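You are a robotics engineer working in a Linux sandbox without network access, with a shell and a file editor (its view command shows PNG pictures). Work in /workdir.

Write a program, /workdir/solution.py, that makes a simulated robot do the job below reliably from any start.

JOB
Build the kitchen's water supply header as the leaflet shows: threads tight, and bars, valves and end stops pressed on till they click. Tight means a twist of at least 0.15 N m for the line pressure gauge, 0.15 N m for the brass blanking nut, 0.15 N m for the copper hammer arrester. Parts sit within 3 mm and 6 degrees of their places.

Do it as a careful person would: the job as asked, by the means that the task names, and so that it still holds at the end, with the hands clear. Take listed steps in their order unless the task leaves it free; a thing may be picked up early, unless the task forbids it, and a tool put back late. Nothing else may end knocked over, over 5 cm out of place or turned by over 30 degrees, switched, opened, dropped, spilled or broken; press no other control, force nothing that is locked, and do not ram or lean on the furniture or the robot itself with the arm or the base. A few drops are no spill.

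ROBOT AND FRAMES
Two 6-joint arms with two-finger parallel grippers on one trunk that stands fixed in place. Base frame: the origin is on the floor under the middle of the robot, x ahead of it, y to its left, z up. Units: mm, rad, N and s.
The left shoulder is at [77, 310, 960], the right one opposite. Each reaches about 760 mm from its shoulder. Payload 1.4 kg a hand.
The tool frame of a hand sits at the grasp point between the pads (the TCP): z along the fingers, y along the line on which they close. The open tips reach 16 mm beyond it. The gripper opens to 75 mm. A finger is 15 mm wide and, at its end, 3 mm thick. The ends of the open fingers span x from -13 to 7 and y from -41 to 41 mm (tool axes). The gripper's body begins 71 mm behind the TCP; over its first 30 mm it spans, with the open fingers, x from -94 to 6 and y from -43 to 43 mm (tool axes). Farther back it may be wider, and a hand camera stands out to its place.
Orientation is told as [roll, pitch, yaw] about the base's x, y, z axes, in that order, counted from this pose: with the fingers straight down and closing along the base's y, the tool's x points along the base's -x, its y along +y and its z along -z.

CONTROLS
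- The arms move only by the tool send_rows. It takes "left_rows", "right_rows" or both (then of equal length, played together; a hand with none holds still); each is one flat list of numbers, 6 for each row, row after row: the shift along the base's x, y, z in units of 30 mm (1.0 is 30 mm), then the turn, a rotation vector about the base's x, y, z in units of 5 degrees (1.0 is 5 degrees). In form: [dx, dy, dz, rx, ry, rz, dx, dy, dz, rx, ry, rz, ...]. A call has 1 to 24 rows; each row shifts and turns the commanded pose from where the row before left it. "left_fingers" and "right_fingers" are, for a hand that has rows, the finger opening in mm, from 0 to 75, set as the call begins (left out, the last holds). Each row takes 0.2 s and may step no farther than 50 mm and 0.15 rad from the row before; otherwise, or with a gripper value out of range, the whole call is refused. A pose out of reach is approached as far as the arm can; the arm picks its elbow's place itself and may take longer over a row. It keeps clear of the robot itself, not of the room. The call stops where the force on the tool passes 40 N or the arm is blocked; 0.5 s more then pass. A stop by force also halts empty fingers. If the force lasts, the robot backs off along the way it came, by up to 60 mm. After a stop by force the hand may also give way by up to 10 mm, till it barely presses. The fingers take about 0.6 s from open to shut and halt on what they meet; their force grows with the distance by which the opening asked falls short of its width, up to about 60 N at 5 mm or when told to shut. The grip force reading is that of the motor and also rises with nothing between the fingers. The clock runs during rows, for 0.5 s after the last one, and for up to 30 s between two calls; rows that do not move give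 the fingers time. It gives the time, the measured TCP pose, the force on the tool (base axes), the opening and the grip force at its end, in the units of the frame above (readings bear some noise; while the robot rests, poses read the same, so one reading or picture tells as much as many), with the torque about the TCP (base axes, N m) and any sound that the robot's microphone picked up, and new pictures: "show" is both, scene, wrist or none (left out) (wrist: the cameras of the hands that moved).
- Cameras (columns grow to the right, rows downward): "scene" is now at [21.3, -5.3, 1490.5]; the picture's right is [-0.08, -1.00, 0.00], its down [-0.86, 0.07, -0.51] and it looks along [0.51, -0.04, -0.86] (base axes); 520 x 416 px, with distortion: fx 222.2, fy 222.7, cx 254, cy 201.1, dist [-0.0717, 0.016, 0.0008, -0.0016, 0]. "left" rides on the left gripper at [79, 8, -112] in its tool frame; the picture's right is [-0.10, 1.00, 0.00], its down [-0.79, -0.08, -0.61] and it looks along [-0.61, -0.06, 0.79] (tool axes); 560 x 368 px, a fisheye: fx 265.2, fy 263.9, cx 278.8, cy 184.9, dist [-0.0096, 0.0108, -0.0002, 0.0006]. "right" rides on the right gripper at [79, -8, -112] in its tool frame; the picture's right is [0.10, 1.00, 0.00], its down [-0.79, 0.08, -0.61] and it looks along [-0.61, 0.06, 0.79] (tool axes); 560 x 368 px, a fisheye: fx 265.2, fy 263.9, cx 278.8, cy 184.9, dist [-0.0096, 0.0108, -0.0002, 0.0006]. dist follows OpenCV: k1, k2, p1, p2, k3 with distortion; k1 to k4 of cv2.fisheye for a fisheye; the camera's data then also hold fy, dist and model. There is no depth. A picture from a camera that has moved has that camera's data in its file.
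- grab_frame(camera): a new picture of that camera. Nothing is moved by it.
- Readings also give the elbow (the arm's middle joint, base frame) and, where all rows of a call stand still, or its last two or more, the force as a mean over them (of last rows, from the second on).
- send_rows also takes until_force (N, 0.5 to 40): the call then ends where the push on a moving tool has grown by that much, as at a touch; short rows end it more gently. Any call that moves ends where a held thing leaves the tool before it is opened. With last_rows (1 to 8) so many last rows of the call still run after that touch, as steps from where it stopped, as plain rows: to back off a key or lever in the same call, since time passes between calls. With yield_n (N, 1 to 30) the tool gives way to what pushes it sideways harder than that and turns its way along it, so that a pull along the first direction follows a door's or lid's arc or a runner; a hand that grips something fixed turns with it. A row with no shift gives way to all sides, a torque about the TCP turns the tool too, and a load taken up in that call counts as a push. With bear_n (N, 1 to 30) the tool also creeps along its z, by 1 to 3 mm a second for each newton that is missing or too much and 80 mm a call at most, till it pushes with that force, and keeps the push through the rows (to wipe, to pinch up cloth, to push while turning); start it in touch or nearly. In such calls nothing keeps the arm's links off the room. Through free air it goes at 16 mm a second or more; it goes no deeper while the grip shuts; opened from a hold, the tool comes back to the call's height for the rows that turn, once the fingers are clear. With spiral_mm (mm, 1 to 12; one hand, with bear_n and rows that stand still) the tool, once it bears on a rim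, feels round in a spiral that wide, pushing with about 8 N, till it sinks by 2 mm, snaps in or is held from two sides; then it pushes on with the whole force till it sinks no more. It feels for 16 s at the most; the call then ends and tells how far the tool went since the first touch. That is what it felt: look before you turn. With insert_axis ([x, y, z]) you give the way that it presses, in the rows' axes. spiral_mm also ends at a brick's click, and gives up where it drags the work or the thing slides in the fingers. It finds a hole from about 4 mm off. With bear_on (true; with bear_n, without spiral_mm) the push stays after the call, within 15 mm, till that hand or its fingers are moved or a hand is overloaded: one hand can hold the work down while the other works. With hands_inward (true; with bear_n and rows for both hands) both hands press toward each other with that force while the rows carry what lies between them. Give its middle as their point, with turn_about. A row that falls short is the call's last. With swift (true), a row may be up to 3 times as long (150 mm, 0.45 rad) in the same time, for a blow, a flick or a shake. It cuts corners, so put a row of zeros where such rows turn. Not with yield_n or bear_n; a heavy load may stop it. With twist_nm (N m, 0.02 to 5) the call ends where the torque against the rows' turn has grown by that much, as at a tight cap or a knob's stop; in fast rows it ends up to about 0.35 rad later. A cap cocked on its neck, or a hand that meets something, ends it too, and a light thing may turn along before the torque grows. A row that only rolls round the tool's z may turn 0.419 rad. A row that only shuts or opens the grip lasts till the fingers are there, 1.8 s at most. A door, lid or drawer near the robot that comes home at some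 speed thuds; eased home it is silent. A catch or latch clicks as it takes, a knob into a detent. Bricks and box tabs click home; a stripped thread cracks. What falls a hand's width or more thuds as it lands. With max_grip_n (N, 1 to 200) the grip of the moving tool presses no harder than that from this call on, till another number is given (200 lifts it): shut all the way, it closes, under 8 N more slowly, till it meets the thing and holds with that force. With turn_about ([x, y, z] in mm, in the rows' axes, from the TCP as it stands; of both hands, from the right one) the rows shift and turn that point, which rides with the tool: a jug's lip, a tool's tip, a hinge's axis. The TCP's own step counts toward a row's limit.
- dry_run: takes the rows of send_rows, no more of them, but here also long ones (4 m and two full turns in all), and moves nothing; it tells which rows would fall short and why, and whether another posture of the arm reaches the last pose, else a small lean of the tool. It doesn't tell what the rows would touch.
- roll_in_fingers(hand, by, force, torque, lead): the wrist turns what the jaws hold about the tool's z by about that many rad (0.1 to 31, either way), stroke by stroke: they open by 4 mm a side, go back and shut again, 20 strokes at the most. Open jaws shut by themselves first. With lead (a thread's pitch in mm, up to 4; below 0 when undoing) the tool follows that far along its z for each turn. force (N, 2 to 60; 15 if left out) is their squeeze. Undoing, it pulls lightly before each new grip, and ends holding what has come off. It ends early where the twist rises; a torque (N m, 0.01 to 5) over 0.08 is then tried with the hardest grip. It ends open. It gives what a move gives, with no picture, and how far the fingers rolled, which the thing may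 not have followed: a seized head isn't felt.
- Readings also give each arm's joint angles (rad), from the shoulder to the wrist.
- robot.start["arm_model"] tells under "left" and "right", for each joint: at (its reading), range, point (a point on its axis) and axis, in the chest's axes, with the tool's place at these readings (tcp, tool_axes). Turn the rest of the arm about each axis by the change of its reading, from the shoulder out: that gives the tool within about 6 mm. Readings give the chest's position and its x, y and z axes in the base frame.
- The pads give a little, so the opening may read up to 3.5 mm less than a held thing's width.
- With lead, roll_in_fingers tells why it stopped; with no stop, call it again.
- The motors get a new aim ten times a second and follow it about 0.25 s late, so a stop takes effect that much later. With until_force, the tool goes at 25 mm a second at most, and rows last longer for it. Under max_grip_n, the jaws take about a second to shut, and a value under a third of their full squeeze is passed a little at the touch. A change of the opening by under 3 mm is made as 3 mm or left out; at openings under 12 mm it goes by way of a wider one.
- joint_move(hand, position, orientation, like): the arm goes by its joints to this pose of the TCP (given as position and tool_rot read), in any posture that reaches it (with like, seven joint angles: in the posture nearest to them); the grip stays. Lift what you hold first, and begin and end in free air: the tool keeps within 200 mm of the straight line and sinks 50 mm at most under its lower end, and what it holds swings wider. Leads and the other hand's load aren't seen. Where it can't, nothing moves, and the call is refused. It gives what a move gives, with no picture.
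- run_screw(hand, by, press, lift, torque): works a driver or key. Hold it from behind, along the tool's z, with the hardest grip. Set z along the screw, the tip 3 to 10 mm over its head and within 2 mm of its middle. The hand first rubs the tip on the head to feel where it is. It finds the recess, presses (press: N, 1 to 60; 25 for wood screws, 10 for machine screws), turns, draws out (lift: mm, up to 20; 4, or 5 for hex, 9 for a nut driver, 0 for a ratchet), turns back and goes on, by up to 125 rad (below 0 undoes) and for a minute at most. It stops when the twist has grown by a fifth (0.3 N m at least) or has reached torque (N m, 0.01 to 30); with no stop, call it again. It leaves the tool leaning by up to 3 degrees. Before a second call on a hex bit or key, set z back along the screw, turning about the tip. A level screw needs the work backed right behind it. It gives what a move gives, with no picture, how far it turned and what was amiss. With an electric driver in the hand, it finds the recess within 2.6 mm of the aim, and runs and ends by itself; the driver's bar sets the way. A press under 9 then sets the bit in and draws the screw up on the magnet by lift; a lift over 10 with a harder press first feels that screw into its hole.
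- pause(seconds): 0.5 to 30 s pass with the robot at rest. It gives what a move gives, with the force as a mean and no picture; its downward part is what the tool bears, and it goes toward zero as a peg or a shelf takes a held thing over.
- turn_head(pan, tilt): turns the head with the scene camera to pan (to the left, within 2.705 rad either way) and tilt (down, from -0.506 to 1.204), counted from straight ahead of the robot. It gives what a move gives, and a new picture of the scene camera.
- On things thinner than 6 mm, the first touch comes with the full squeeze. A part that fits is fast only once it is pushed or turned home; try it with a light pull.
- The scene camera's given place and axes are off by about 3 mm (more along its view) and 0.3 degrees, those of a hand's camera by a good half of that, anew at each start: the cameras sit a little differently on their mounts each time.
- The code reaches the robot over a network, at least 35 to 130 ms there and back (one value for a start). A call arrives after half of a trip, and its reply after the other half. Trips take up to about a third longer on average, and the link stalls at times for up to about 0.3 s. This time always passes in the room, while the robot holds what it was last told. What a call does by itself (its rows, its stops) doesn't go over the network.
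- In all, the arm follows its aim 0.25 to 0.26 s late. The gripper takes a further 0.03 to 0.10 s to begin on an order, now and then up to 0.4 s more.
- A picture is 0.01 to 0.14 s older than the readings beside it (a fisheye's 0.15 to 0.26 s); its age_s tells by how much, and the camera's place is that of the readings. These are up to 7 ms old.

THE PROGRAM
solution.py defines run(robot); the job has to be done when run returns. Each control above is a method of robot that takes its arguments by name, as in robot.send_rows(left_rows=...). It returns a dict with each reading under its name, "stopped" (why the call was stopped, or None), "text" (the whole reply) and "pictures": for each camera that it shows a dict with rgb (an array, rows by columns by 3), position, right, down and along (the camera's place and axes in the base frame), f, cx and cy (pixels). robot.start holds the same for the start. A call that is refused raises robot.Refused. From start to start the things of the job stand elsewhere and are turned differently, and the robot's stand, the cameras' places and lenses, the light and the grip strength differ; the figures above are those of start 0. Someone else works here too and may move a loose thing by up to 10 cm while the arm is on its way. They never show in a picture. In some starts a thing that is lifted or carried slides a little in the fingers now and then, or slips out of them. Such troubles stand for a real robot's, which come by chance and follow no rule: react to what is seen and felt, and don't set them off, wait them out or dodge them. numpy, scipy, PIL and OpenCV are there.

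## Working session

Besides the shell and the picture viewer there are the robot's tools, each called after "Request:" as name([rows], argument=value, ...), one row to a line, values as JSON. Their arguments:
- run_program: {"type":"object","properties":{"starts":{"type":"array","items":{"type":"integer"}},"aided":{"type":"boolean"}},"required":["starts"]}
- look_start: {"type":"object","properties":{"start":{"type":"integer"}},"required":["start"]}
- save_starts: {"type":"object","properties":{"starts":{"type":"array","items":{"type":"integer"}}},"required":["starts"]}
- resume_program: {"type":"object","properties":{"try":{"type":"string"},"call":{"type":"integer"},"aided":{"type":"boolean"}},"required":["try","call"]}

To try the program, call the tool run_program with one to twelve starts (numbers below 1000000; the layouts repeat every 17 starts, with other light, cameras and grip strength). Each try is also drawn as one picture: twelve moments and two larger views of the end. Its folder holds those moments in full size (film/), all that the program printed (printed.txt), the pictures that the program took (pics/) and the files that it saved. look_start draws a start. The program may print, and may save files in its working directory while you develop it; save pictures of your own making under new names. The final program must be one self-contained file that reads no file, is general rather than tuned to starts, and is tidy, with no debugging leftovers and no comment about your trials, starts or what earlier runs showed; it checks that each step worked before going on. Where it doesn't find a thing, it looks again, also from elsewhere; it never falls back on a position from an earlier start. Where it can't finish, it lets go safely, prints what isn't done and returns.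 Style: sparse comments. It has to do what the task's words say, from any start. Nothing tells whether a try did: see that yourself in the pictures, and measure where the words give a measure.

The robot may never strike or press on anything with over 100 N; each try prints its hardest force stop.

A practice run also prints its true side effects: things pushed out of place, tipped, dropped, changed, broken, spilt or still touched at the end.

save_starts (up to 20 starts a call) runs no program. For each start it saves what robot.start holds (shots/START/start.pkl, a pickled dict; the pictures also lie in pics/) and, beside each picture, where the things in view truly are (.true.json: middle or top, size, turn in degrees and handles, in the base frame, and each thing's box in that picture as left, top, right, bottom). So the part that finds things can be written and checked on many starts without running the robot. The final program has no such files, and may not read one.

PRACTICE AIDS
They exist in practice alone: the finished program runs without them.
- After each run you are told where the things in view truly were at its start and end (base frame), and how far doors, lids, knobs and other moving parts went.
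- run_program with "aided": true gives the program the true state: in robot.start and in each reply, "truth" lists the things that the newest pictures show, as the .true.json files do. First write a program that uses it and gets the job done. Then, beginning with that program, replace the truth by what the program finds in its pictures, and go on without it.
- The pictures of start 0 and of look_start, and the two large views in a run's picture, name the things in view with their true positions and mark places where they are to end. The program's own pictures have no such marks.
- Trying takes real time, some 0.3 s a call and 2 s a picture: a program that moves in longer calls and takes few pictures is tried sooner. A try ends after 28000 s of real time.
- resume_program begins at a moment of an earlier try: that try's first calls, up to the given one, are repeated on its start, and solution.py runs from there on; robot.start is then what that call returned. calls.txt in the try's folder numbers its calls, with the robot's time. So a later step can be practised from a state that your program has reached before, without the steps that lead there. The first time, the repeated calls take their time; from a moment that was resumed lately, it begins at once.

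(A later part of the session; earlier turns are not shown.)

```bash
cd /workdir; cat src/a_base.py; cat dev/harness.py; cat dev/t56.py
```

```text
import copy
import itertools

import cv2
import numpy as np
from numpy.linalg import norm
from scipy.spatial import ConvexHull
from scipy.spatial.transform import Rotation

DEG = np.pi / 180
EX, EY, EZ = np.eye(3)
FINGERS_DOWN = np.diag([-1.0, 1.0, -1.0])


# ---------------------------------------------------------------- geometry

def unit(v):
    v = np.asarray(v, float)
    return v / (norm(v, axis=-1, keepdims=True) + 1e-12)


def cross(a, b):
    a, b = np.asarray(a, float), np.asarray(b, float)
    return a[..., [1, 2, 0]] * b[..., [2, 0, 1]] - a[..., [2, 0, 1]] * b[..., [1, 2, 0]]


def skew(v):
    return np.array([[0, -v[2], v[1]], [v[2], 0, -v[0]], [-v[1], v[0], 0.0]])


def rot(w):
    return cv2.Rodrigues(np.array(w, float))[0]


def rotvec(R):
    return Rotation.from_matrix(R).as_rotvec()


def pose(p=(0, 0, 0), R=None):
    T = np.eye(4)
    T[:3, 3] = p
    if R is not None:
        T[:3, :3] = R
    return T


def inverse(T):
    return pose(-T[:3, :3].T @ T[:3, 3], T[:3, :3].T)


def apply(T, points):
    return np.asarray(points, float) @ T[:3, :3].T + T[:3, 3]


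def carried(poses, points):
    return points @ np.swapaxes(poses[..., :3, :3], -1, -2) + poses[..., None, :3, 3]


def nudged(T, step):
    return pose(T[:3, 3] + step[:3], rot(step[3:]) @ T[:3, :3])


def shifted(T, shift):
    return pose(T[:3, 3] + shift, T[:3, :3])


def difference(A, B):
    return np.r_[A[:3, 3] - B[:3, 3], rotvec(A[:3, :3] @ B[:3, :3].T)]


def lever(arm):
    """Carries a small shift and turn over to a point that lies `arm` away."""
    M = np.eye(6)
    M[:3, 3:] = -skew(arm)
    return M


def both(R):
    return np.kron(np.eye(2), R)


def upright(p, yaw=0.0):
    return pose(p, rot(EZ * yaw))


def heading(v):
    return np.arctan2(v[1], v[0])


def wrap(angle, period=2 * np.pi):
    return (angle + period / 2) % period - period / 2


def angle_between(a, b):
    return np.arctan2(norm(cross(a, b)), np.dot(a, b))


def turn_onto(a, b):
    return rot(unit(cross(a, b)) * angle_between(a, b))


def tool_pose(p, yaw, tilt):
    return pose(p, rot(EZ * yaw) @ rot(-EY * tilt) @ FINGERS_DOWN)


def nearest_rotation(M):
    u, _, v = np.linalg.svd(np.array(M, float))
    return u @ v


class Lens:
    def __init__(self, picture):
        self.f = np.array([picture["f"], picture.get("fy", picture["f"])])
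        self.c = np.array([picture["cx"], picture["cy"]])
        self.k = np.r_[picture.get("dist", []), np.zeros(5)]
        self.fisheye = picture.get("model") == "fisheye"

    def project(self, X):
        k = self.k
        if self.fisheye:
            r = np.hypot(X[..., 0], X[..., 1]) + 1e-9
            t = np.arctan2(r, X[..., 2])
            s = t * t
            t = t * (1 + s * (k[0] + s * (k[1] + s * (k[2] + s * k[3]))))
            return X[..., :2] * (t / r)[..., None] * self.f + self.c
        z = np.maximum(X[..., 2], 1e-3)
        x, y = np.clip(X[..., 0] / z, -2, 2), np.clip(X[..., 1] / z, -2, 2)
        s = x * x + y * y
        g = 1 + s * (k[0] + s * (k[1] + s * k[4]))
        return np.stack([x * g + 2 * k[2] * x * y + k[3] * (s + 2 * x * x),
                         y * g + 2 * k[3] * x * y + k[2] * (s + 2 * y * y)], -1) * self.f + self.c

    def rays(self, uv):
        m = (uv - self.c) / self.f
        for _ in range(8):
            if self.fisheye:
                t = norm(m, axis=-1, keepdims=True) + 1e-9
                X = np.concatenate([m * np.sin(t) / t, np.cos(t)], -1)
            else:
                X = np.concatenate([m, np.ones_like(m[..., :1])], -1)
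            m = m + (uv - self.project(X)) / self.f
        return unit(X)

    def slopes(self, X):
        return np.stack([self.project(X + 0.05 * e) - self.project(X - 0.05 * e) for e in np.eye(3)], -1) * 10


def camera_pose(picture):
    axes = np.array([picture["right"], picture["down"], picture["along"]], float).T
    return pose(picture["position"], nearest_rotation(axes))


class Chain:
    """Kinematics of one arm: a swivel, three parallel hinges, the wrist's yaw and its roll."""

    JOINTS = [0, 1, 3, 4, 5, 6]
    SQUARE = np.array([0, 90, 90, 0, 90, 0]) * DEG
    LINK_WEIGHTS = np.array([11.8, 9.8, 3.9, 3.9, 6.9])

    def __init__(self, start, side):
        model = start["arm_model"][side]
        chest = np.array(start["chest position"], float)
        self.zero = self.start_q = np.array(model["at"])[self.JOINTS]
        self.low, self.high = np.array(model["range"])[self.JOINTS].T
        self.points = np.array(model["point"])[self.JOINTS] + chest
        self.axes = unit(np.array(model["axis"])[self.JOINTS])
        self.tool = self.start_tool = pose(model["tcp"] + chest, nearest_rotation(np.array(model["tool_axes"]).T))
        tool, J, p = self.forward(self.SQUARE)
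        p[:, 1], p[5, 0] = p[0, 1], p[3, 0]
        self.zero, self.points, self.axes = self.SQUARE, p, np.round(J[3:].T)
        self.tool = pose([tool[0, 3], p[0, 1], tool[2, 3]], FINGERS_DOWN)

    def forward(self, q):
        """The tool's pose, its slopes against the joints and the joints' places, for one set of angles or many."""
        angles, K = (q - self.zero)[..., None, None], cross(np.eye(3), self.axes[:, None])
        M = np.zeros(q.shape + (4, 4)) + np.eye(4)
        M[..., :3, :3] += np.sin(angles) * K + (1 - np.cos(angles)) * (K @ K)
        M[..., :3, 3] = self.points - (M[..., :3, :3] @ self.points[..., None])[..., 0]
        for i in range(1, 6):
            M[..., i, :, :] = M[..., i - 1, :, :] @ M[..., i, :, :]
        points = (M[..., :3, :3] @ self.points[..., None])[..., 0] + M[..., :3, 3]
        axes = (M[..., :3, :3] @ self.axes[..., None])[..., 0]
        T = M[..., 5, :, :] @ self.tool
        return T, np.swapaxes(np.concatenate([cross(axes, T[..., None, :3, 3] - points), axes], -1), -1, -2), points

    def gravity(self, q):
        T, J, p = self.forward(q)
        centres = np.vstack([(p[1:4] + p[2:5]) / 2, p[5], apply(T, [-35, 0, -95])])
        moments = cross(centres[None] - p[:, None], -EZ) * self.LINK_WEIGHTS[None, :, None] / 1000
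        return np.triu(np.einsum("ijk,ki->ij", moments, J[3:]), -1).sum(1)

    def solve(self, T):
        """Joint angles for one tool pose or many; the elbow is straight where a pose is too far off."""
        p = self.points
        R = T[..., :3, :3] @ FINGERS_DOWN
        wrist = T[..., :3, 3] + R @ ([p[3, 0], p[3, 1], p[4, 2]] - self.tool[:3, 3]) - p[0]
        swivel = np.arctan2(wrist[..., 1], wrist[..., 0])
        c, s = np.cos(swivel)[..., None], np.sin(swivel)[..., None]
        ahead, aside = c * R[..., 0, :] + s * R[..., 1, :], c * R[..., 1, :] - s * R[..., 0, :]
        pitch = np.arctan2(ahead[..., 2], R[..., 2, 2])
        shoulder, upper, fore, neck = (p[i, 0] - p[j, 0] - 1j * (p[i, 2] - p[j, 2]) for i, j in ((1, 0), (2, 1), (3, 2), (4, 3)))
        span = norm(wrist[..., :2], axis=-1) - 1j * wrist[..., 2] - shoulder - 1j * neck.imag * np.exp(1j * pitch)
        elbow = np.arccos(np.clip((abs(span) ** 2 - abs(upper) ** 2 - abs(fore) ** 2) / (2 * abs(upper * fore)), -1, 1))
        second = elbow - np.angle(fore / upper)
        first = np.angle(span / (upper + fore * np.exp(1j * second)))
        turns = [swivel, first, second, wrap(pitch - first - second),
                 -np.arcsin(np.clip(aside[..., 2], -1, 1)), np.arctan2(aside[..., 0], aside[..., 1])]
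        return self.SQUARE + np.stack(turns, -1) * self.axes.sum(1)
from core import *
import core,io,sys,traceback
SKIP=('taken','stops so far','stopped in','left_','right_','chest','head','time','left joints','right joints','truth')
def notes(r): return [l for l in r['text'].split('\n') if not l.startswith(SKIP)]
class Tap:
    """Logs calls; counts them for checkpoints."""
    def __init__(s,robot,n=0,verbose=False):
        s._r=robot;s.start=robot.start;s.Refused=robot.Refused;s.n=n;s.f=open('calls.pkl','wb');s.verbose=verbose;s.last=None;s.truth=None;s.t=0
        s._log('start',{},robot.start)
    def _log(s,name,kw,r):
        d={k:v for k,v in r.items() if k!='pictures'}
        d['pictures']={c:{**{k:v for k,v in p.items() if k!='rgb'},'png':cv2.imencode('.png',p['rgb'])[1]} for c,p in (r.get('pictures') or {}).items()}
        pickle.dump((s.n,name,kw,d),s.f);s.f.flush()
    def __getattr__(s,name):
        def f(**kw):
            s.n+=1;r=getattr(s._r,name)(**kw);s._log(name,kw,r);s.last=r;s.t=r.get('time',s.t)
            if r.get('truth'):s.truth=r['truth']
            if s.verbose and name!='grab_frame' and (notes(r) or r['stopped']):print(f'  #{s.n}',r['stopped'] or '',notes(r))
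            return r
        return f
def readlog(path):
    out=[];f=open(path+'/calls.pkl','rb')
    while True:
        try:n,name,kw,d=pickle.load(f)
        except Exception:return out
        for p in d['pictures'].values():p['rgb']=cv2.imdecode(p.pop('png'),1)
        out.append((n,name,kw,d))
def save(job,name):
    robot=job.robot;job.robot=None;k=job.known_grasps;job.known_grasps={}
    Shot.__getstate__=lambda s:{**s.__dict__,'blurs':{}}
    pickle.dump((robot.n,job),open(f'ck_{name}.pkl','wb'));job.robot=robot;job.known_grasps=k
    print(f'== checkpoint {name} at call {robot.n} t={robot.t} cpu',round(time.process_time()),flush=True)
def hands(path,robot=None,cls=None):
    n,job=pickle.load(open(path if path.startswith('/') else '/workdir/runs/'+path,'rb'))
    job.robot=Tap(robot,n,True) if robot else None
    job.__class__=Job;job.known_grasps={}
    for k,v in dict(clicked=set(),unknown_ends={t for t in job.world.things if t.kind=='valve' and not stands(t.T)}).items():job.__dict__.setdefault(k,v)
    for a in job.arms:a.__dict__.setdefault('shut',False);a.__dict__.setdefault('barred',[])
    for t in {*job.world.things,*job.__dict__.get('parts',())}:
        t.shape=board_shape() if t.kind=='board' else tray_shape(len(t.shape.parts)>4) if t.kind=='tray' else new_thing(t.kind,t.colour).shape
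    return job
def pr(*a): print(*[np.round(x,1) if isinstance(x,(np.ndarray,float,np.floating)) else x for x in a],flush=True)
def d6(A,B): return difference(A,B)*[1,1,1,57.3,57.3,57.3]
def named(rig,n,k=0): return [t for t in rig.world.things if t.name==n][k]
def yt(T): return round(heading(cross(T[:3,1],EZ))/DEG),round(np.arctan2(-T[2,0],-T[2,2])/DEG),*([round(np.arcsin(T[2,1])/DEG)] if abs(T[2,1])>.05 else [])
def leg(L,t): pr('LEG',t.name,L.arm.side,L.final,L.cost,'h',apply(L.grasp,PINCH),'from',yt(L.start@L.grasp),'to',yt(L.end@L.grasp),L.end[:3,3],L.end[:3,2])
SPOTS={}
def terr(s,t):
    tr=getattr(s.robot,'truth',None);tr=tr.get('things') if isinstance(tr,dict) else tr
    c=apply(t.T,t.shape.corners);c=(c.min(0)+c.max(0))/2
    C=[x for x in tr or () if t.kind in x['name'] and t.colour in x['name'] and 'centre' in x]
    if not C:return []
    x=min(C,key=lambda x:norm(c-x['centre']))
    return ['err',c-x['centre'],'tilt',x.get('tilt')] if norm(c-x['centre'])<25 else []
def _shown(s,shot,things):
    cv2.imwrite(f'ov_{s.robot.n:04d}_{shot.arm.side}.jpg',draw(s.world,shot),[cv2.IMWRITE_JPEG_QUALITY,80])
    for t in things:
        pr(f'  #{s.robot.n} look',t.name,'q',SPOTS.get(t),t.p,rotvec(t.T[:3,:3])/DEG,*(['inhand',apply(inverse(t.frame.value),PINCH),yt(inverse(t.frame.value))] if t.holder else []),*terr(s,t))
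def _trace(s,tag,t,*a):
    if tag=='save':return save(s,t if isinstance(t,str) else '%02d'%STEPS.index(t))
    if tag=='leg':return leg(a[0],t)
    if tag=='spot':SPOTS[t]=a[0];return
    if tag=='review':return print(t.name,a[0],end='; ')
    pr(f'  #{s.robot.n} t={s.robot.t}',tag,getattr(t,'name',None) or t.side,*[x*[1,1,1,57.3,57.3,57.3] if np.shape(x)==(6,) and tag!='check' else np.ravel(x) if np.ndim(x)>1 else x for x in a])
Hands.trace=_trace;Hands.shown=_shown
def _build(s):
    if not s.parts:s.take_stock();s.trace('save','stock')
    for step in STEPS:
        if step not in s.fitted:s.mount(step);s.trace('save',step)
    s.stand_back()
Job.build=_build
def full(robot,ck=None,then=None,upto=None,most=7,until=2000):
    out=sys.stdout;sys.stdout=open('log.txt','w',buffering=1);t0=time.time()
    job=hands(ck,robot,Job) if ck else Job(Tap(robot,0,True))
    if upto:
        mount=Job.mount
        def limited(s,step):
            if STEPS.index(step)>upto or os.path.exists('/workdir/HALT'):raise KeyboardInterrupt
            mount(s,step)
        Job.mount=limited
    rec=Job.recover;count=[0]
    def recover(s,e,*a):
        print(f'!! #{s.robot.n} t={s.robot.t}',repr(e));print(f'#{s.robot.n}',str(e)[:90],file=out)
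        count[0]+=1
        if os.path.exists('/workdir/HALT') or count[0]>most or s.robot.t>until:raise KeyboardInterrupt
        rec(s,e,*a)
    Job.recover=recover
    try: (then or Job.build)(job)
    except Trouble as e: print('GAVE UP',e,file=out)
    except KeyboardInterrupt: pass
    except Exception: traceback.print_exc(file=sys.stdout);print(traceback.format_exc()[-500:],file=out)
    import resource
    print('DONE',len(job.fitted),'of',len(STEPS),'t',job.robot.t,'cpu',round(time.process_time()),'real',round(time.time()-t0),'MB',resource.getrusage(0).ru_maxrss//1024,file=out)
def freefit(job,a,tag=''):
    w=job.world;shot=job.shoot(a);C0=shot.camera()[0]
    m=w.add(Frame(C0.copy()),spread(8,2));s2=copy.copy(shot);s2.mount,s2.arm=m,None
    near=[t for t in w.things if norm(t.p-a.T[:3,3])<400 and 'bar' not in t.name and not t.holder]
    S=convincing(w.match([s2],near,(6,3,1.5)))
    vals=[u.value for u in w.unknowns];away=w.away.copy()
    w.accept(S);C=m.value
    for u,v in zip(w.unknowns,vals):u.value=v
    w.sightings=[];w.away=away;w.covariance=None;job.settle()
    pr(tag,job.robot.n,job.robot.t,a.side,a.q/DEG,(a.chain.solve(a.aim)-a.q)/DEG,'q',round(quality(S)*100),d6(C,C0))
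class Replay:
    class Refused(Exception):pass
    def __init__(s,run,n=0,hook=None):
        s.f=open(f'/workdir/runs/{run}/calls.pkl','rb');s.n=-1;s.t=0;s.hook=hook;s.truth=None
        while s.n<n:s.n=pickle.load(s.f)[0]
    def __getattr__(s,name):
        def f(**kw):
            if s.hook:s.hook(s.n)
            s.n,nm,k,r=pickle.load(s.f);assert nm==name,(s.n,nm,name);s.t=r.get('time',s.t)
            for p in r['pictures'].values():p['rgb']=cv2.imdecode(p.pop('png'),1)
            s.truth=r.get('truth') or s.truth;return r
        return f
def replay(run,ck,hook=None):
    n,_=pickle.load(open(f'/workdir/runs/{run}/ck_{ck}.pkl','rb'));job=hands(f'{run}/ck_{ck}.pkl');job.robot=Replay(run,n,hook and (lambda n:hook(job,n)))
    Hands.shown=lambda *a:None;Hands.trace=lambda s,tag,*a:None if tag=='save' else _trace(s,tag,*a)
    return job
from harness import *
for ck in('036_start163/ck_18.pkl','/workdir/v/ck141.pkl'):
    job=hands(ck);t=[t for t in job.parts if t.kind=='stop' and not stands(t.T)][0];R=job.relief([t]);R2=job.relief();t0=time.time()
    S=better_spots(job.arms,t,job.grasps(t),job.board,R);pr(t.p,job.board.p,len(S),time.time()-t0)
    for s in S[:5]:
        c,a,T=raking(job.arms,t,s,R2,R);pr(s,c,a.side,apply(T,TIP),yt(T),a.ease(T),time.time()-t0)
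```

```bash
cd /workdir; cat src/d_arm.py
```

```text
# ---------------------------------------------------------------- moving

class Trouble(Exception):
    pass


class Stopped(Trouble):
    """The robot ended a move early."""


def blend(A, B, count):
    step = difference(B, A)
    return [nudged(A, step * (i + 1) / count) for i in range(count)]


def subdivide(poses, mm, degrees):
    path = []
    for A, B in zip(poses, poses[1:]):
        step = difference(B, A)
        path += blend(A, B, int(max(norm(step[:3]) / mm, norm(step[3:]) / DEG / degrees)) + 1)
    return path


def hand_points(gap, sign):
    """Points on the skin of a hand; those of the fingers come first."""
    points = []
    for z, back, thickness in FINGER_SECTIONS:
        for x, y in itertools.product(np.linspace(7, back, 3 if z > -20 else 4), (0, thickness)):
            points += [[x, gap / 2 + y, z], [x, -gap / 2 - y, z]]
    points += itertools.product((6, -27, -60, -94), (-45, -22, 0, 22, 45), (-71, -101))
    points += itertools.product((-5, -85), (-30, 0, 30), (-140, -180))
    points += [[x, 8 * sign, -128] for x in (15, 30, 45, 60)]
    points += [[84, 8 * sign, -118] + 18 * unit(way) for way in itertools.product((-1, 0, 1), repeat=3) if any(way)]
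    return np.array(points, float)


FINGER_SECTIONS = ((16, -4, 3), (10, -9, 4.5), (3, -15, 6), (-5, -23, 8), (-15, -33, 10.5), (-27, -45, 14),
                   (-40, -64, 19), (-50, -94, 23.5), (-68, -94, 24))
FINGER_POINTS = 124
UNDERSIDE = np.vstack([RING * 36 - EZ * 31, RING[::3] * 19 - EZ * 40, -EZ * 42])
WEIGHTS = dict(bar=3.3, nut=0.5, gauge=0.8, arrester=1.0, valve=0.4, pipe=0.1, stop=0.3)


class Relief:
    """How high things stand over each spot, from the robot's own body to the leaflet's stands behind the board."""

    CELL, CORNER, SIZE = 2.0, np.array([170.0, -780.0]), (375, 780)
    ROOMS = (0, 2, 4, 6, 10, 16, 24)

    def __init__(self, solids, board):
        x, y = np.indices(self.SIZE) * self.CELL + (self.CORNER - board[:2])[:, None, None]
        heights = (board[2] - 18 + 4 * np.maximum(x - np.where(abs(y) < 455, 112, 210), 0)).astype(np.float32)
        heights[:4] = BODY_HEIGHT
        for corners in sorted(solids, key=lambda c: c[:, 2].max()):
            cells = np.round((corners[:, :2] - self.CORNER)[:, ::-1] / self.CELL).astype(np.int32)
            cv2.fillConvexPoly(heights, cv2.convexHull(cells), float(corners[:, 2].max()))
        discs = [cv2.getStructuringElement(cv2.MORPH_ELLIPSE, (room + 1, room + 1)) for room in self.ROOMS]
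        self.layers = np.stack([cv2.dilate(heights, disc) for disc in discs], -1)

    def over(self, points):
        cells = np.clip(np.round((points[..., :2] - self.CORNER) / self.CELL), 0, np.array(self.SIZE) - 1).astype(int)
        return self.layers[cells[..., 0], cells[..., 1]]

    def hides(self, point, eyes):
        sight = point + (eyes - point)[..., None, :] * np.linspace(0.05, 0.8, 40)[:, None]
        return (self.over(sight)[..., 0] > sight[..., 2]).any(-1)

    def clearance(self, points):
        """The room around each set of points; it only grows on the way up."""
        return np.minimum(points[..., 2:].astype(np.float32) - self.over(points), np.float32(self.ROOMS)).max(-1).min(-1)


class Arm:
    PLAY = np.array([0.11, 0, 0, 0, 0.05, 0]) * DEG
    SAG = np.array([0, 0.045, 0.07, 0.15, 0.15, 0]) * DEG
    STIFFNESS, STRAIN = np.array([80, 80, 80, 10, 10, 10]), 17 * DEG
    FRICTION = np.array([0.13, 0.08, 0.14, 0.21, 0.21, 0.16]) * DEG
    SLACK = np.diag((np.array([0.06, 0.04, 0.04, 0.08, 0.06, 0.1]) * DEG) ** 2)

    def __init__(self, rig, side):
        start, world = rig.robot.start, rig.world
        self.rig, self.side, self.sign = rig, side, 1 if side == "left" else -1
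        self.chain, self.home = Chain(start, side), tool_pose((280, self.sign * 465, 965), 0, 5 * DEG)
        self.given_mount = inverse(self.chain.start_tool) @ camera_pose(start["pictures"][side])
        self.offsets = world.add(Angles(), np.diag((np.array([1, 1, 1, 3, 2, 3]) * DEG) ** 2))
        self.base = world.add(Frame(pose(self.chain.points[0])), spread([6, 5, 3], [0.4, 0.7, 0.3]))
        self.mount = world.add(Frame(self.given_mount), spread(2, 0.2))
        self.q, self.read, self.aim = self.chain.start_q, self.chain.start_tool, self.chain.start_tool
        self.gap, self.play, self.travel = start[side + "_finger_gap"], np.zeros(6), 0.0
        self.force, self.torque, self.unsure, self.barred = np.zeros(3), np.zeros(3), 0.5, []
        self.last = Stance(self, self.bent(self.q), self.gap, world.add(Angles(), self.SLACK))
        self.covers, self.load, self.shut, self.lead, self.wrench = {}, None, False, np.zeros(6), np.zeros(6)

    def cover(self, gap):
        return self.covers.get(round(gap)) or self.covers.setdefault(round(gap), hand_shape(round(gap)))

    def bent(self, q):
        strain = self.chain.solve(self.aim) - q
        strain -= np.clip(strain, -0.4 * DEG, 0.4 * DEG)
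        return q + self.play + self.SAG * (self.chain.gravity(q) - self.STIFFNESS * strain)

    def pass_through(self, q):
        self.play = np.clip(self.play - (q - self.q), -self.PLAY, self.PLAY)
        self.travel += abs(q - self.q).max()
        self.q = q

    def note(self, read):
        self.read = read
        self.pass_through(self.chain.solve(read))

    @property
    def stance(self):
        if self.travel > 0.002 or abs(self.gap - self.last.gap) > 1:
            kept = 0.9 * np.exp(-self.travel / 0.3)
            slack = self.rig.world.add(Angles(kept * self.last.slack.value), (1 - kept ** 2) * self.SLACK,
                                       [(self.last.slack, kept * np.eye(6))])
            self.last, self.travel = Stance(self, self.bent(self.q), self.gap, slack), 0.0
        elif self.travel:
            self.last, self.travel = Stance(self, self.bent(self.q), self.gap, self.last.slack), 0.0
        return self.last

    @property
    def T(self):
        return self.stance.tool()

    def true_joints(self, T):
        return self.chain.solve(pose(self.chain.points[0]) @ inverse(self.base.value) @ T)

    def true_pose(self, q):
        return self.base.value @ pose(-self.chain.points[0]) @ self.chain.forward(q)[0]

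    def ease(self, T):
        """How far, in degrees, the joints stay from their limits and the elbow from being straight."""
        q = self.true_joints(T)
        q[..., 2] = np.minimum(q[..., 2], self.chain.solve(T)[..., 2])
        low = np.maximum(self.chain.low + np.maximum(self.offsets.value, 0), [-9, -9, 0.53, -9, -9, -9])
        high = self.chain.high + np.minimum(self.offsets.value, 0)
        return (np.minimum(q - low, high - q) * [1, 1, 0.7, 1, 1, 1]).min(-1) / DEG

    def torques(self, J, T, wrench):
        """What the motors add to carry the load and to put out a force and twist at the pads."""
        W = lever(T[:3, :3] @ PINCH).T @ (wrench * [1, 1, 1, 1000, 1000, 1000])
        if self.load:
            middle = apply(self.load.frame.value, self.load.shape.middle)
            W = W + lever(T[:3, :3] @ middle)[2] * WEIGHTS[self.load.kind]
        return np.clip(J.T @ W / 1000, -self.STRAIN * self.STIFFNESS, self.STRAIN * self.STIFFNESS)

    def orders(self, path, wrenches):
        """For each true pose: the readings there, the orders that hold it, and the width of friction's band."""
        slack = 0.9 * self.stance.slack.value
        start = previous = self.true_joints(self.T)
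        play, rows = self.play, []
        for T, wrench in zip(path, wrenches):
            if self.ease(T) < -4:
                raise Trouble(f"the {self.side} arm can't reach {np.round(T[:3, 3])}")
            q = self.true_joints(T)
            gravity, motor = self.chain.gravity(q), self.torques(self.chain.forward(q)[1], T, wrench)
            play = np.clip(play - (q - previous), -self.PLAY, self.PLAY)
            read = q - self.offsets.value - self.SAG * (gravity - motor) - play - slack * np.exp(-abs(q - start).max() / 0.3)
            rows.append((read, read + motor / self.STIFFNESS, self.FRICTION + 0.04 * abs(gravity - motor) * DEG * [0, 1, 0.5, 1, 0, 0]))
            previous = q
        return np.swapaxes(rows, 0, 1)

    def send(self, joints, rest=0, fingers=None, **options):
        """Plays these orders for the joints, one a row."""
        aims = [self.aim]
        for q in joints:
            aims += subdivide([aims[-1], self.chain.forward(q)[0]], 49, 8.5)
        steps = [difference(B, A) for A, B in zip(aims, aims[1:])] + [np.zeros(6)] * rest
        if fingers is not None:
            self.shut = fingers == 0
            options[self.side + "_fingers"] = float(np.clip(fingers, 0, 75))
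        for first in range(0, len(steps), 24):
            rows = np.array(steps[first:first + 24]) / np.r_[[30] * 3, [5 * DEG] * 3]
            reply = self.rig.call("send_rows", **{self.side + "_rows": rows.ravel().tolist()}, **options)
            self.aim = aims[min(first + 24, len(aims) - 1)]
            if reply["stopped"]:
                self.aim, self.unsure, self.wrench = self.read, 5.0, np.zeros(6)
                raise Stopped(reply["stopped"])

    def play_path(self, path, wrenches=None, free=False, **options):
        """Takes the tool through these true poses, one a row. In free air, the miss corrects later orders."""
        wrenches = np.zeros((len(path), 6)) if wrenches is None else wrenches
        reads, holds, bands = self.orders(path, wrenches)
        lead, joints = self.lead, []
        for read, before, hold, band in zip(reads, [self.q, *reads], holds, bands):
            lead = np.clip(lead + (read - before) / (0.1 * DEG), -1, 1)
            joints.append(hold + lead * band)
        self.unsure = min(self.unsure + 0.05 + abs(reads[-1] - self.q).max(), max(self.unsure, 0.7))
        for q in reads[:-1]:
            self.pass_through(q)
        self.lead, self.wrench = lead, wrenches[-1]
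        self.send(joints, **options)
        if free:
            self.unsure /= 1 + self.unsure
            self.aim = self.chain.forward(self.chain.solve(self.aim) - self.unsure * (reads[-1] - self.q))[0]

    def follow(self, poses, mm=40, degrees=7, **options):
        self.play_path(subdivide([self.T, *poses], mm, degrees), **options)

    def skin(self, gap=None):
        points = hand_points(self.gap if gap is None else gap, self.sign)
        return np.vstack([points, apply(self.load.frame.value, self.load.shape.skin)]) if self.load else points

    def room(self, T, relief, skin):
        """The room around the hand's skin, the wrist's motors and the forearm, at each of these poses."""
        _, J, joints = self.chain.forward(self.true_joints(T))
        elbow, wrist, neck = np.moveaxis(apply(self.base.value, joints[..., 2:5, :] - self.chain.points[0]), -2, 0)
        centres = neck + 22 * J[..., 3:, 4] * self.chain.axes[4, 0], neck, wrist, 0.7 * wrist + 0.3 * elbow
        return relief.clearance(np.concatenate([carried(T, skin)] + [c[..., None, :] + UNDERSIDE for c in centres], -2))

    def way_out(self, T, relief, skin, least=0):
        """Poses from this one to where all is clear around the tool: straight up, and back where the reach ends."""
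        slants = np.outer((0, 0.4, -0.4, 1, -1, 2, -2, 5, -5), unit(cross(EZ, T[:3, 1])))
        path, room, ease = [T], self.room(T, relief, skin), self.ease(T)
        while len(path) < 16:
            high = self.load or apply(path[-1], skin)[:, 2].min() > BENCH_HEIGHT + 60
            if high and room >= 16 and len(path) > least:
                break
            poses = np.array([shifted(path[-1], 9 * way) for way in unit(EZ + slants)])
            rooms, eases = self.room(poses, relief, skin), self.ease(poses)
            able = np.flatnonzero((eases >= min(ease, 0)) & (rooms >= min(room, 6) - 0.5))
            if not len(able):
                break
            path, room, ease = path + [poses[able[0]]], rooms[able[0]], eases[able[0]]
        return path

    def swing(self, A, B, relief, skin):
        """A path by the joints that passes over everything; a load is carried low, lest it fall far."""
        a, b = self.true_joints(A), self.true_joints(B)
        middle = np.r_[(a[0] + b[0]) / 2, self.true_joints(self.home)[1:5], (a[5] + b[5]) / 2]
        lifts = np.arange(-15 if self.load else 0, 28)
        at_ends = self.room(np.array([A, B]), relief, skin).min() - 2

        def lifted(q, lift):
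            q = q + lift[..., None] * np.array([0, -1.2, 0, 1.2, 0, 0]) * DEG
            q[..., 3] = np.clip(q[..., 3], min(a[3], b[3], -78 * DEG), max(a[3], b[3], 78 * DEG))
            return self.true_pose(q)

        for needed, corners in itertools.product((15, 5), ([a, b], [a, middle, b])):
            line = np.vstack([np.linspace(p, r, int(norm((r - p) * [70, 60, 50, 30, 25, 25])) + 2) for p, r in zip(corners, corners[1:])])
            blocked = self.room(lifted(line[:, None], lifts), relief, skin) < min(needed, at_ends)
            if not blocked[:, -1].any():
                floor = np.where(blocked, lifts + 1, lifts[0]).max(1)
                floor[[0, -1]], steps = 0, np.arange(len(line))
                lift = (floor - 0.8 * np.maximum(abs(steps[:, None] - steps) - 1, 0)).max(1)
                return subdivide([A, *lifted(line, lift), B], 9, 3)
        raise Trouble(f"the {self.side} arm finds no free way")

    def go(self, goal, relief, fingers=None):
        """Rises clear, swings over, and comes down on the goal."""
        skin = self.skin(self.gap if fingers is None else fingers)
        up, down = self.way_out(self.T, relief, self.skin()), self.way_out(goal, relief, skin)
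        if len(up) > 1:
            self.play_path(up[1:])
        mm, degrees = (22, 6) if self.load else (40, 7.5)
        way, path = self.swing(up[-1], down[-1], relief, skin), up[-1:]
        for T, following in zip(way, way[1:]):
            step = difference(following, path[-1])
            if norm(step[:3]) > mm or norm(step[3:]) > degrees * DEG:
                path.append(T)
        self.play_path(path[1:] + down[-1:] + down[::-1], free=True, fingers=fingers, rest=1)

    def creep(self, T, mm=0.8, tries=4, point=np.zeros(3)):
        """Works against the joints' friction till a point on the tool is where this pose puts it."""
        for attempt in range(tries + 1):
            miss = (apply(T, point) - apply(self.T, point)) * [1, 1, 0.4]
            if norm(miss) < mm * (1 + 0.15 * attempt) and norm(difference(T, self.T)[3:]) < 1.2 * DEG:
                return True
            if attempt < tries:
                self.lead = np.zeros(6)
                self.play_path([T], free=True)
        return False

    def push(self, T, wrench, rows=4, **options):
        wrenches = np.linspace(self.wrench, np.r_[wrench, 0, 0, 0][:6], rows + 1)[1:]
        self.play_path([T] * rows, wrenches, **options)

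    def set_fingers(self, gap, **options):
        self.send([], 1, gap, **options)


class Rig:
    def __init__(self, robot):
        self.robot, self.world, self.clicked = robot, World(), set()
        self.arms = self.left, self.right = Arm(self, "left"), Arm(self, "right")

    def call(self, name, **arguments):
        try:
            reply = getattr(self.robot, name)(**arguments)
        except self.robot.Refused as refusal:
            raise Trouble(f"{name} was refused: {refusal}")
        if any(line.startswith("heard") and ("snap" in line or "click" in line) for line in reply["text"].splitlines()):
            self.clicked |= {arm.load for arm in self.arms}
        for arm in self.arms:
            if arm.side + "_position" in reply:
                turn = Rotation.from_euler("xyz", reply[arm.side + "_tool_rot"]).as_matrix()
                arm.note(pose(reply[arm.side + "_position"], turn @ FINGERS_DOWN))
                arm.gap = reply[arm.side + "_finger_gap"]
                arm.force, arm.torque = (np.array(reply[arm.side + k]) for k in ("_wrist_force", "_ft_torque"))
        return reply

    def shoot(self, arm):
        picture = self.call("grab_frame", camera=arm.side)["pictures"][arm.side]
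        arm.note(camera_pose(picture) @ inverse(arm.given_mount))
        return Shot(picture, arm.mount, arm, {a: a.stance for a in self.arms})

    def overview(self, pan=0.0, tilt=0.95):
        picture = self.call("turn_head", pan=pan, tilt=tilt)["pictures"]["scene"]
        mount = self.world.add(Frame(camera_pose(picture)), spread(3, 0.3))
        return Shot(picture, mount, None, {a: a.stance for a in self.arms})

    def settle(self, shots=()):
        needed = [t.frame for t in self.world.things]
        for arm in self.arms:
            needed += [arm.offsets, arm.base, arm.mount, arm.last.slack]
        for shot in shots:
            needed += [shot.mount] + [stance.slack for stance in shot.stances.values()]
        self.world.settle(needed)

    def relief(self, without=()):
        things = [t for t in self.world.things if not t.holder and t not in without]
        return Relief([apply(t.T, part) for t in things for part in t.shape.parts], self.world.things[0].p)

    def attach(self, thing, mate, T, noise):
        """Takes a thing to lie at this pose, as surely as its mate's pose is known."""
        thing.frame = self.world.add(Frame(T), noise, [(mate.frame, lever(T[:3, 3] - mate.p))])

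    def rehome(self, thing, holder, noise):
        """Lets a thing ride on a hand from now on, or stay where it is."""
        T, slopes = thing.holder.stance.carry(thing.frame) if thing.holder else (thing.T, [(thing.frame, np.eye(6))])
        frame = Frame(T)
        if holder:
            frame.value = inverse(holder.T) @ T
            back = both(holder.T[:3, :3].T)
            slopes += [(u, -J) for u, J in holder.stance.carry(frame)[1] if u is not frame]
            slopes, noise = [(u, back @ J) for u, J in slopes], back @ noise @ back.T
        if thing.holder:
            thing.holder.load = None
        thing.frame, thing.holder = self.world.add(frame, noise, slopes), holder
        if holder:
            holder.load = thing
```

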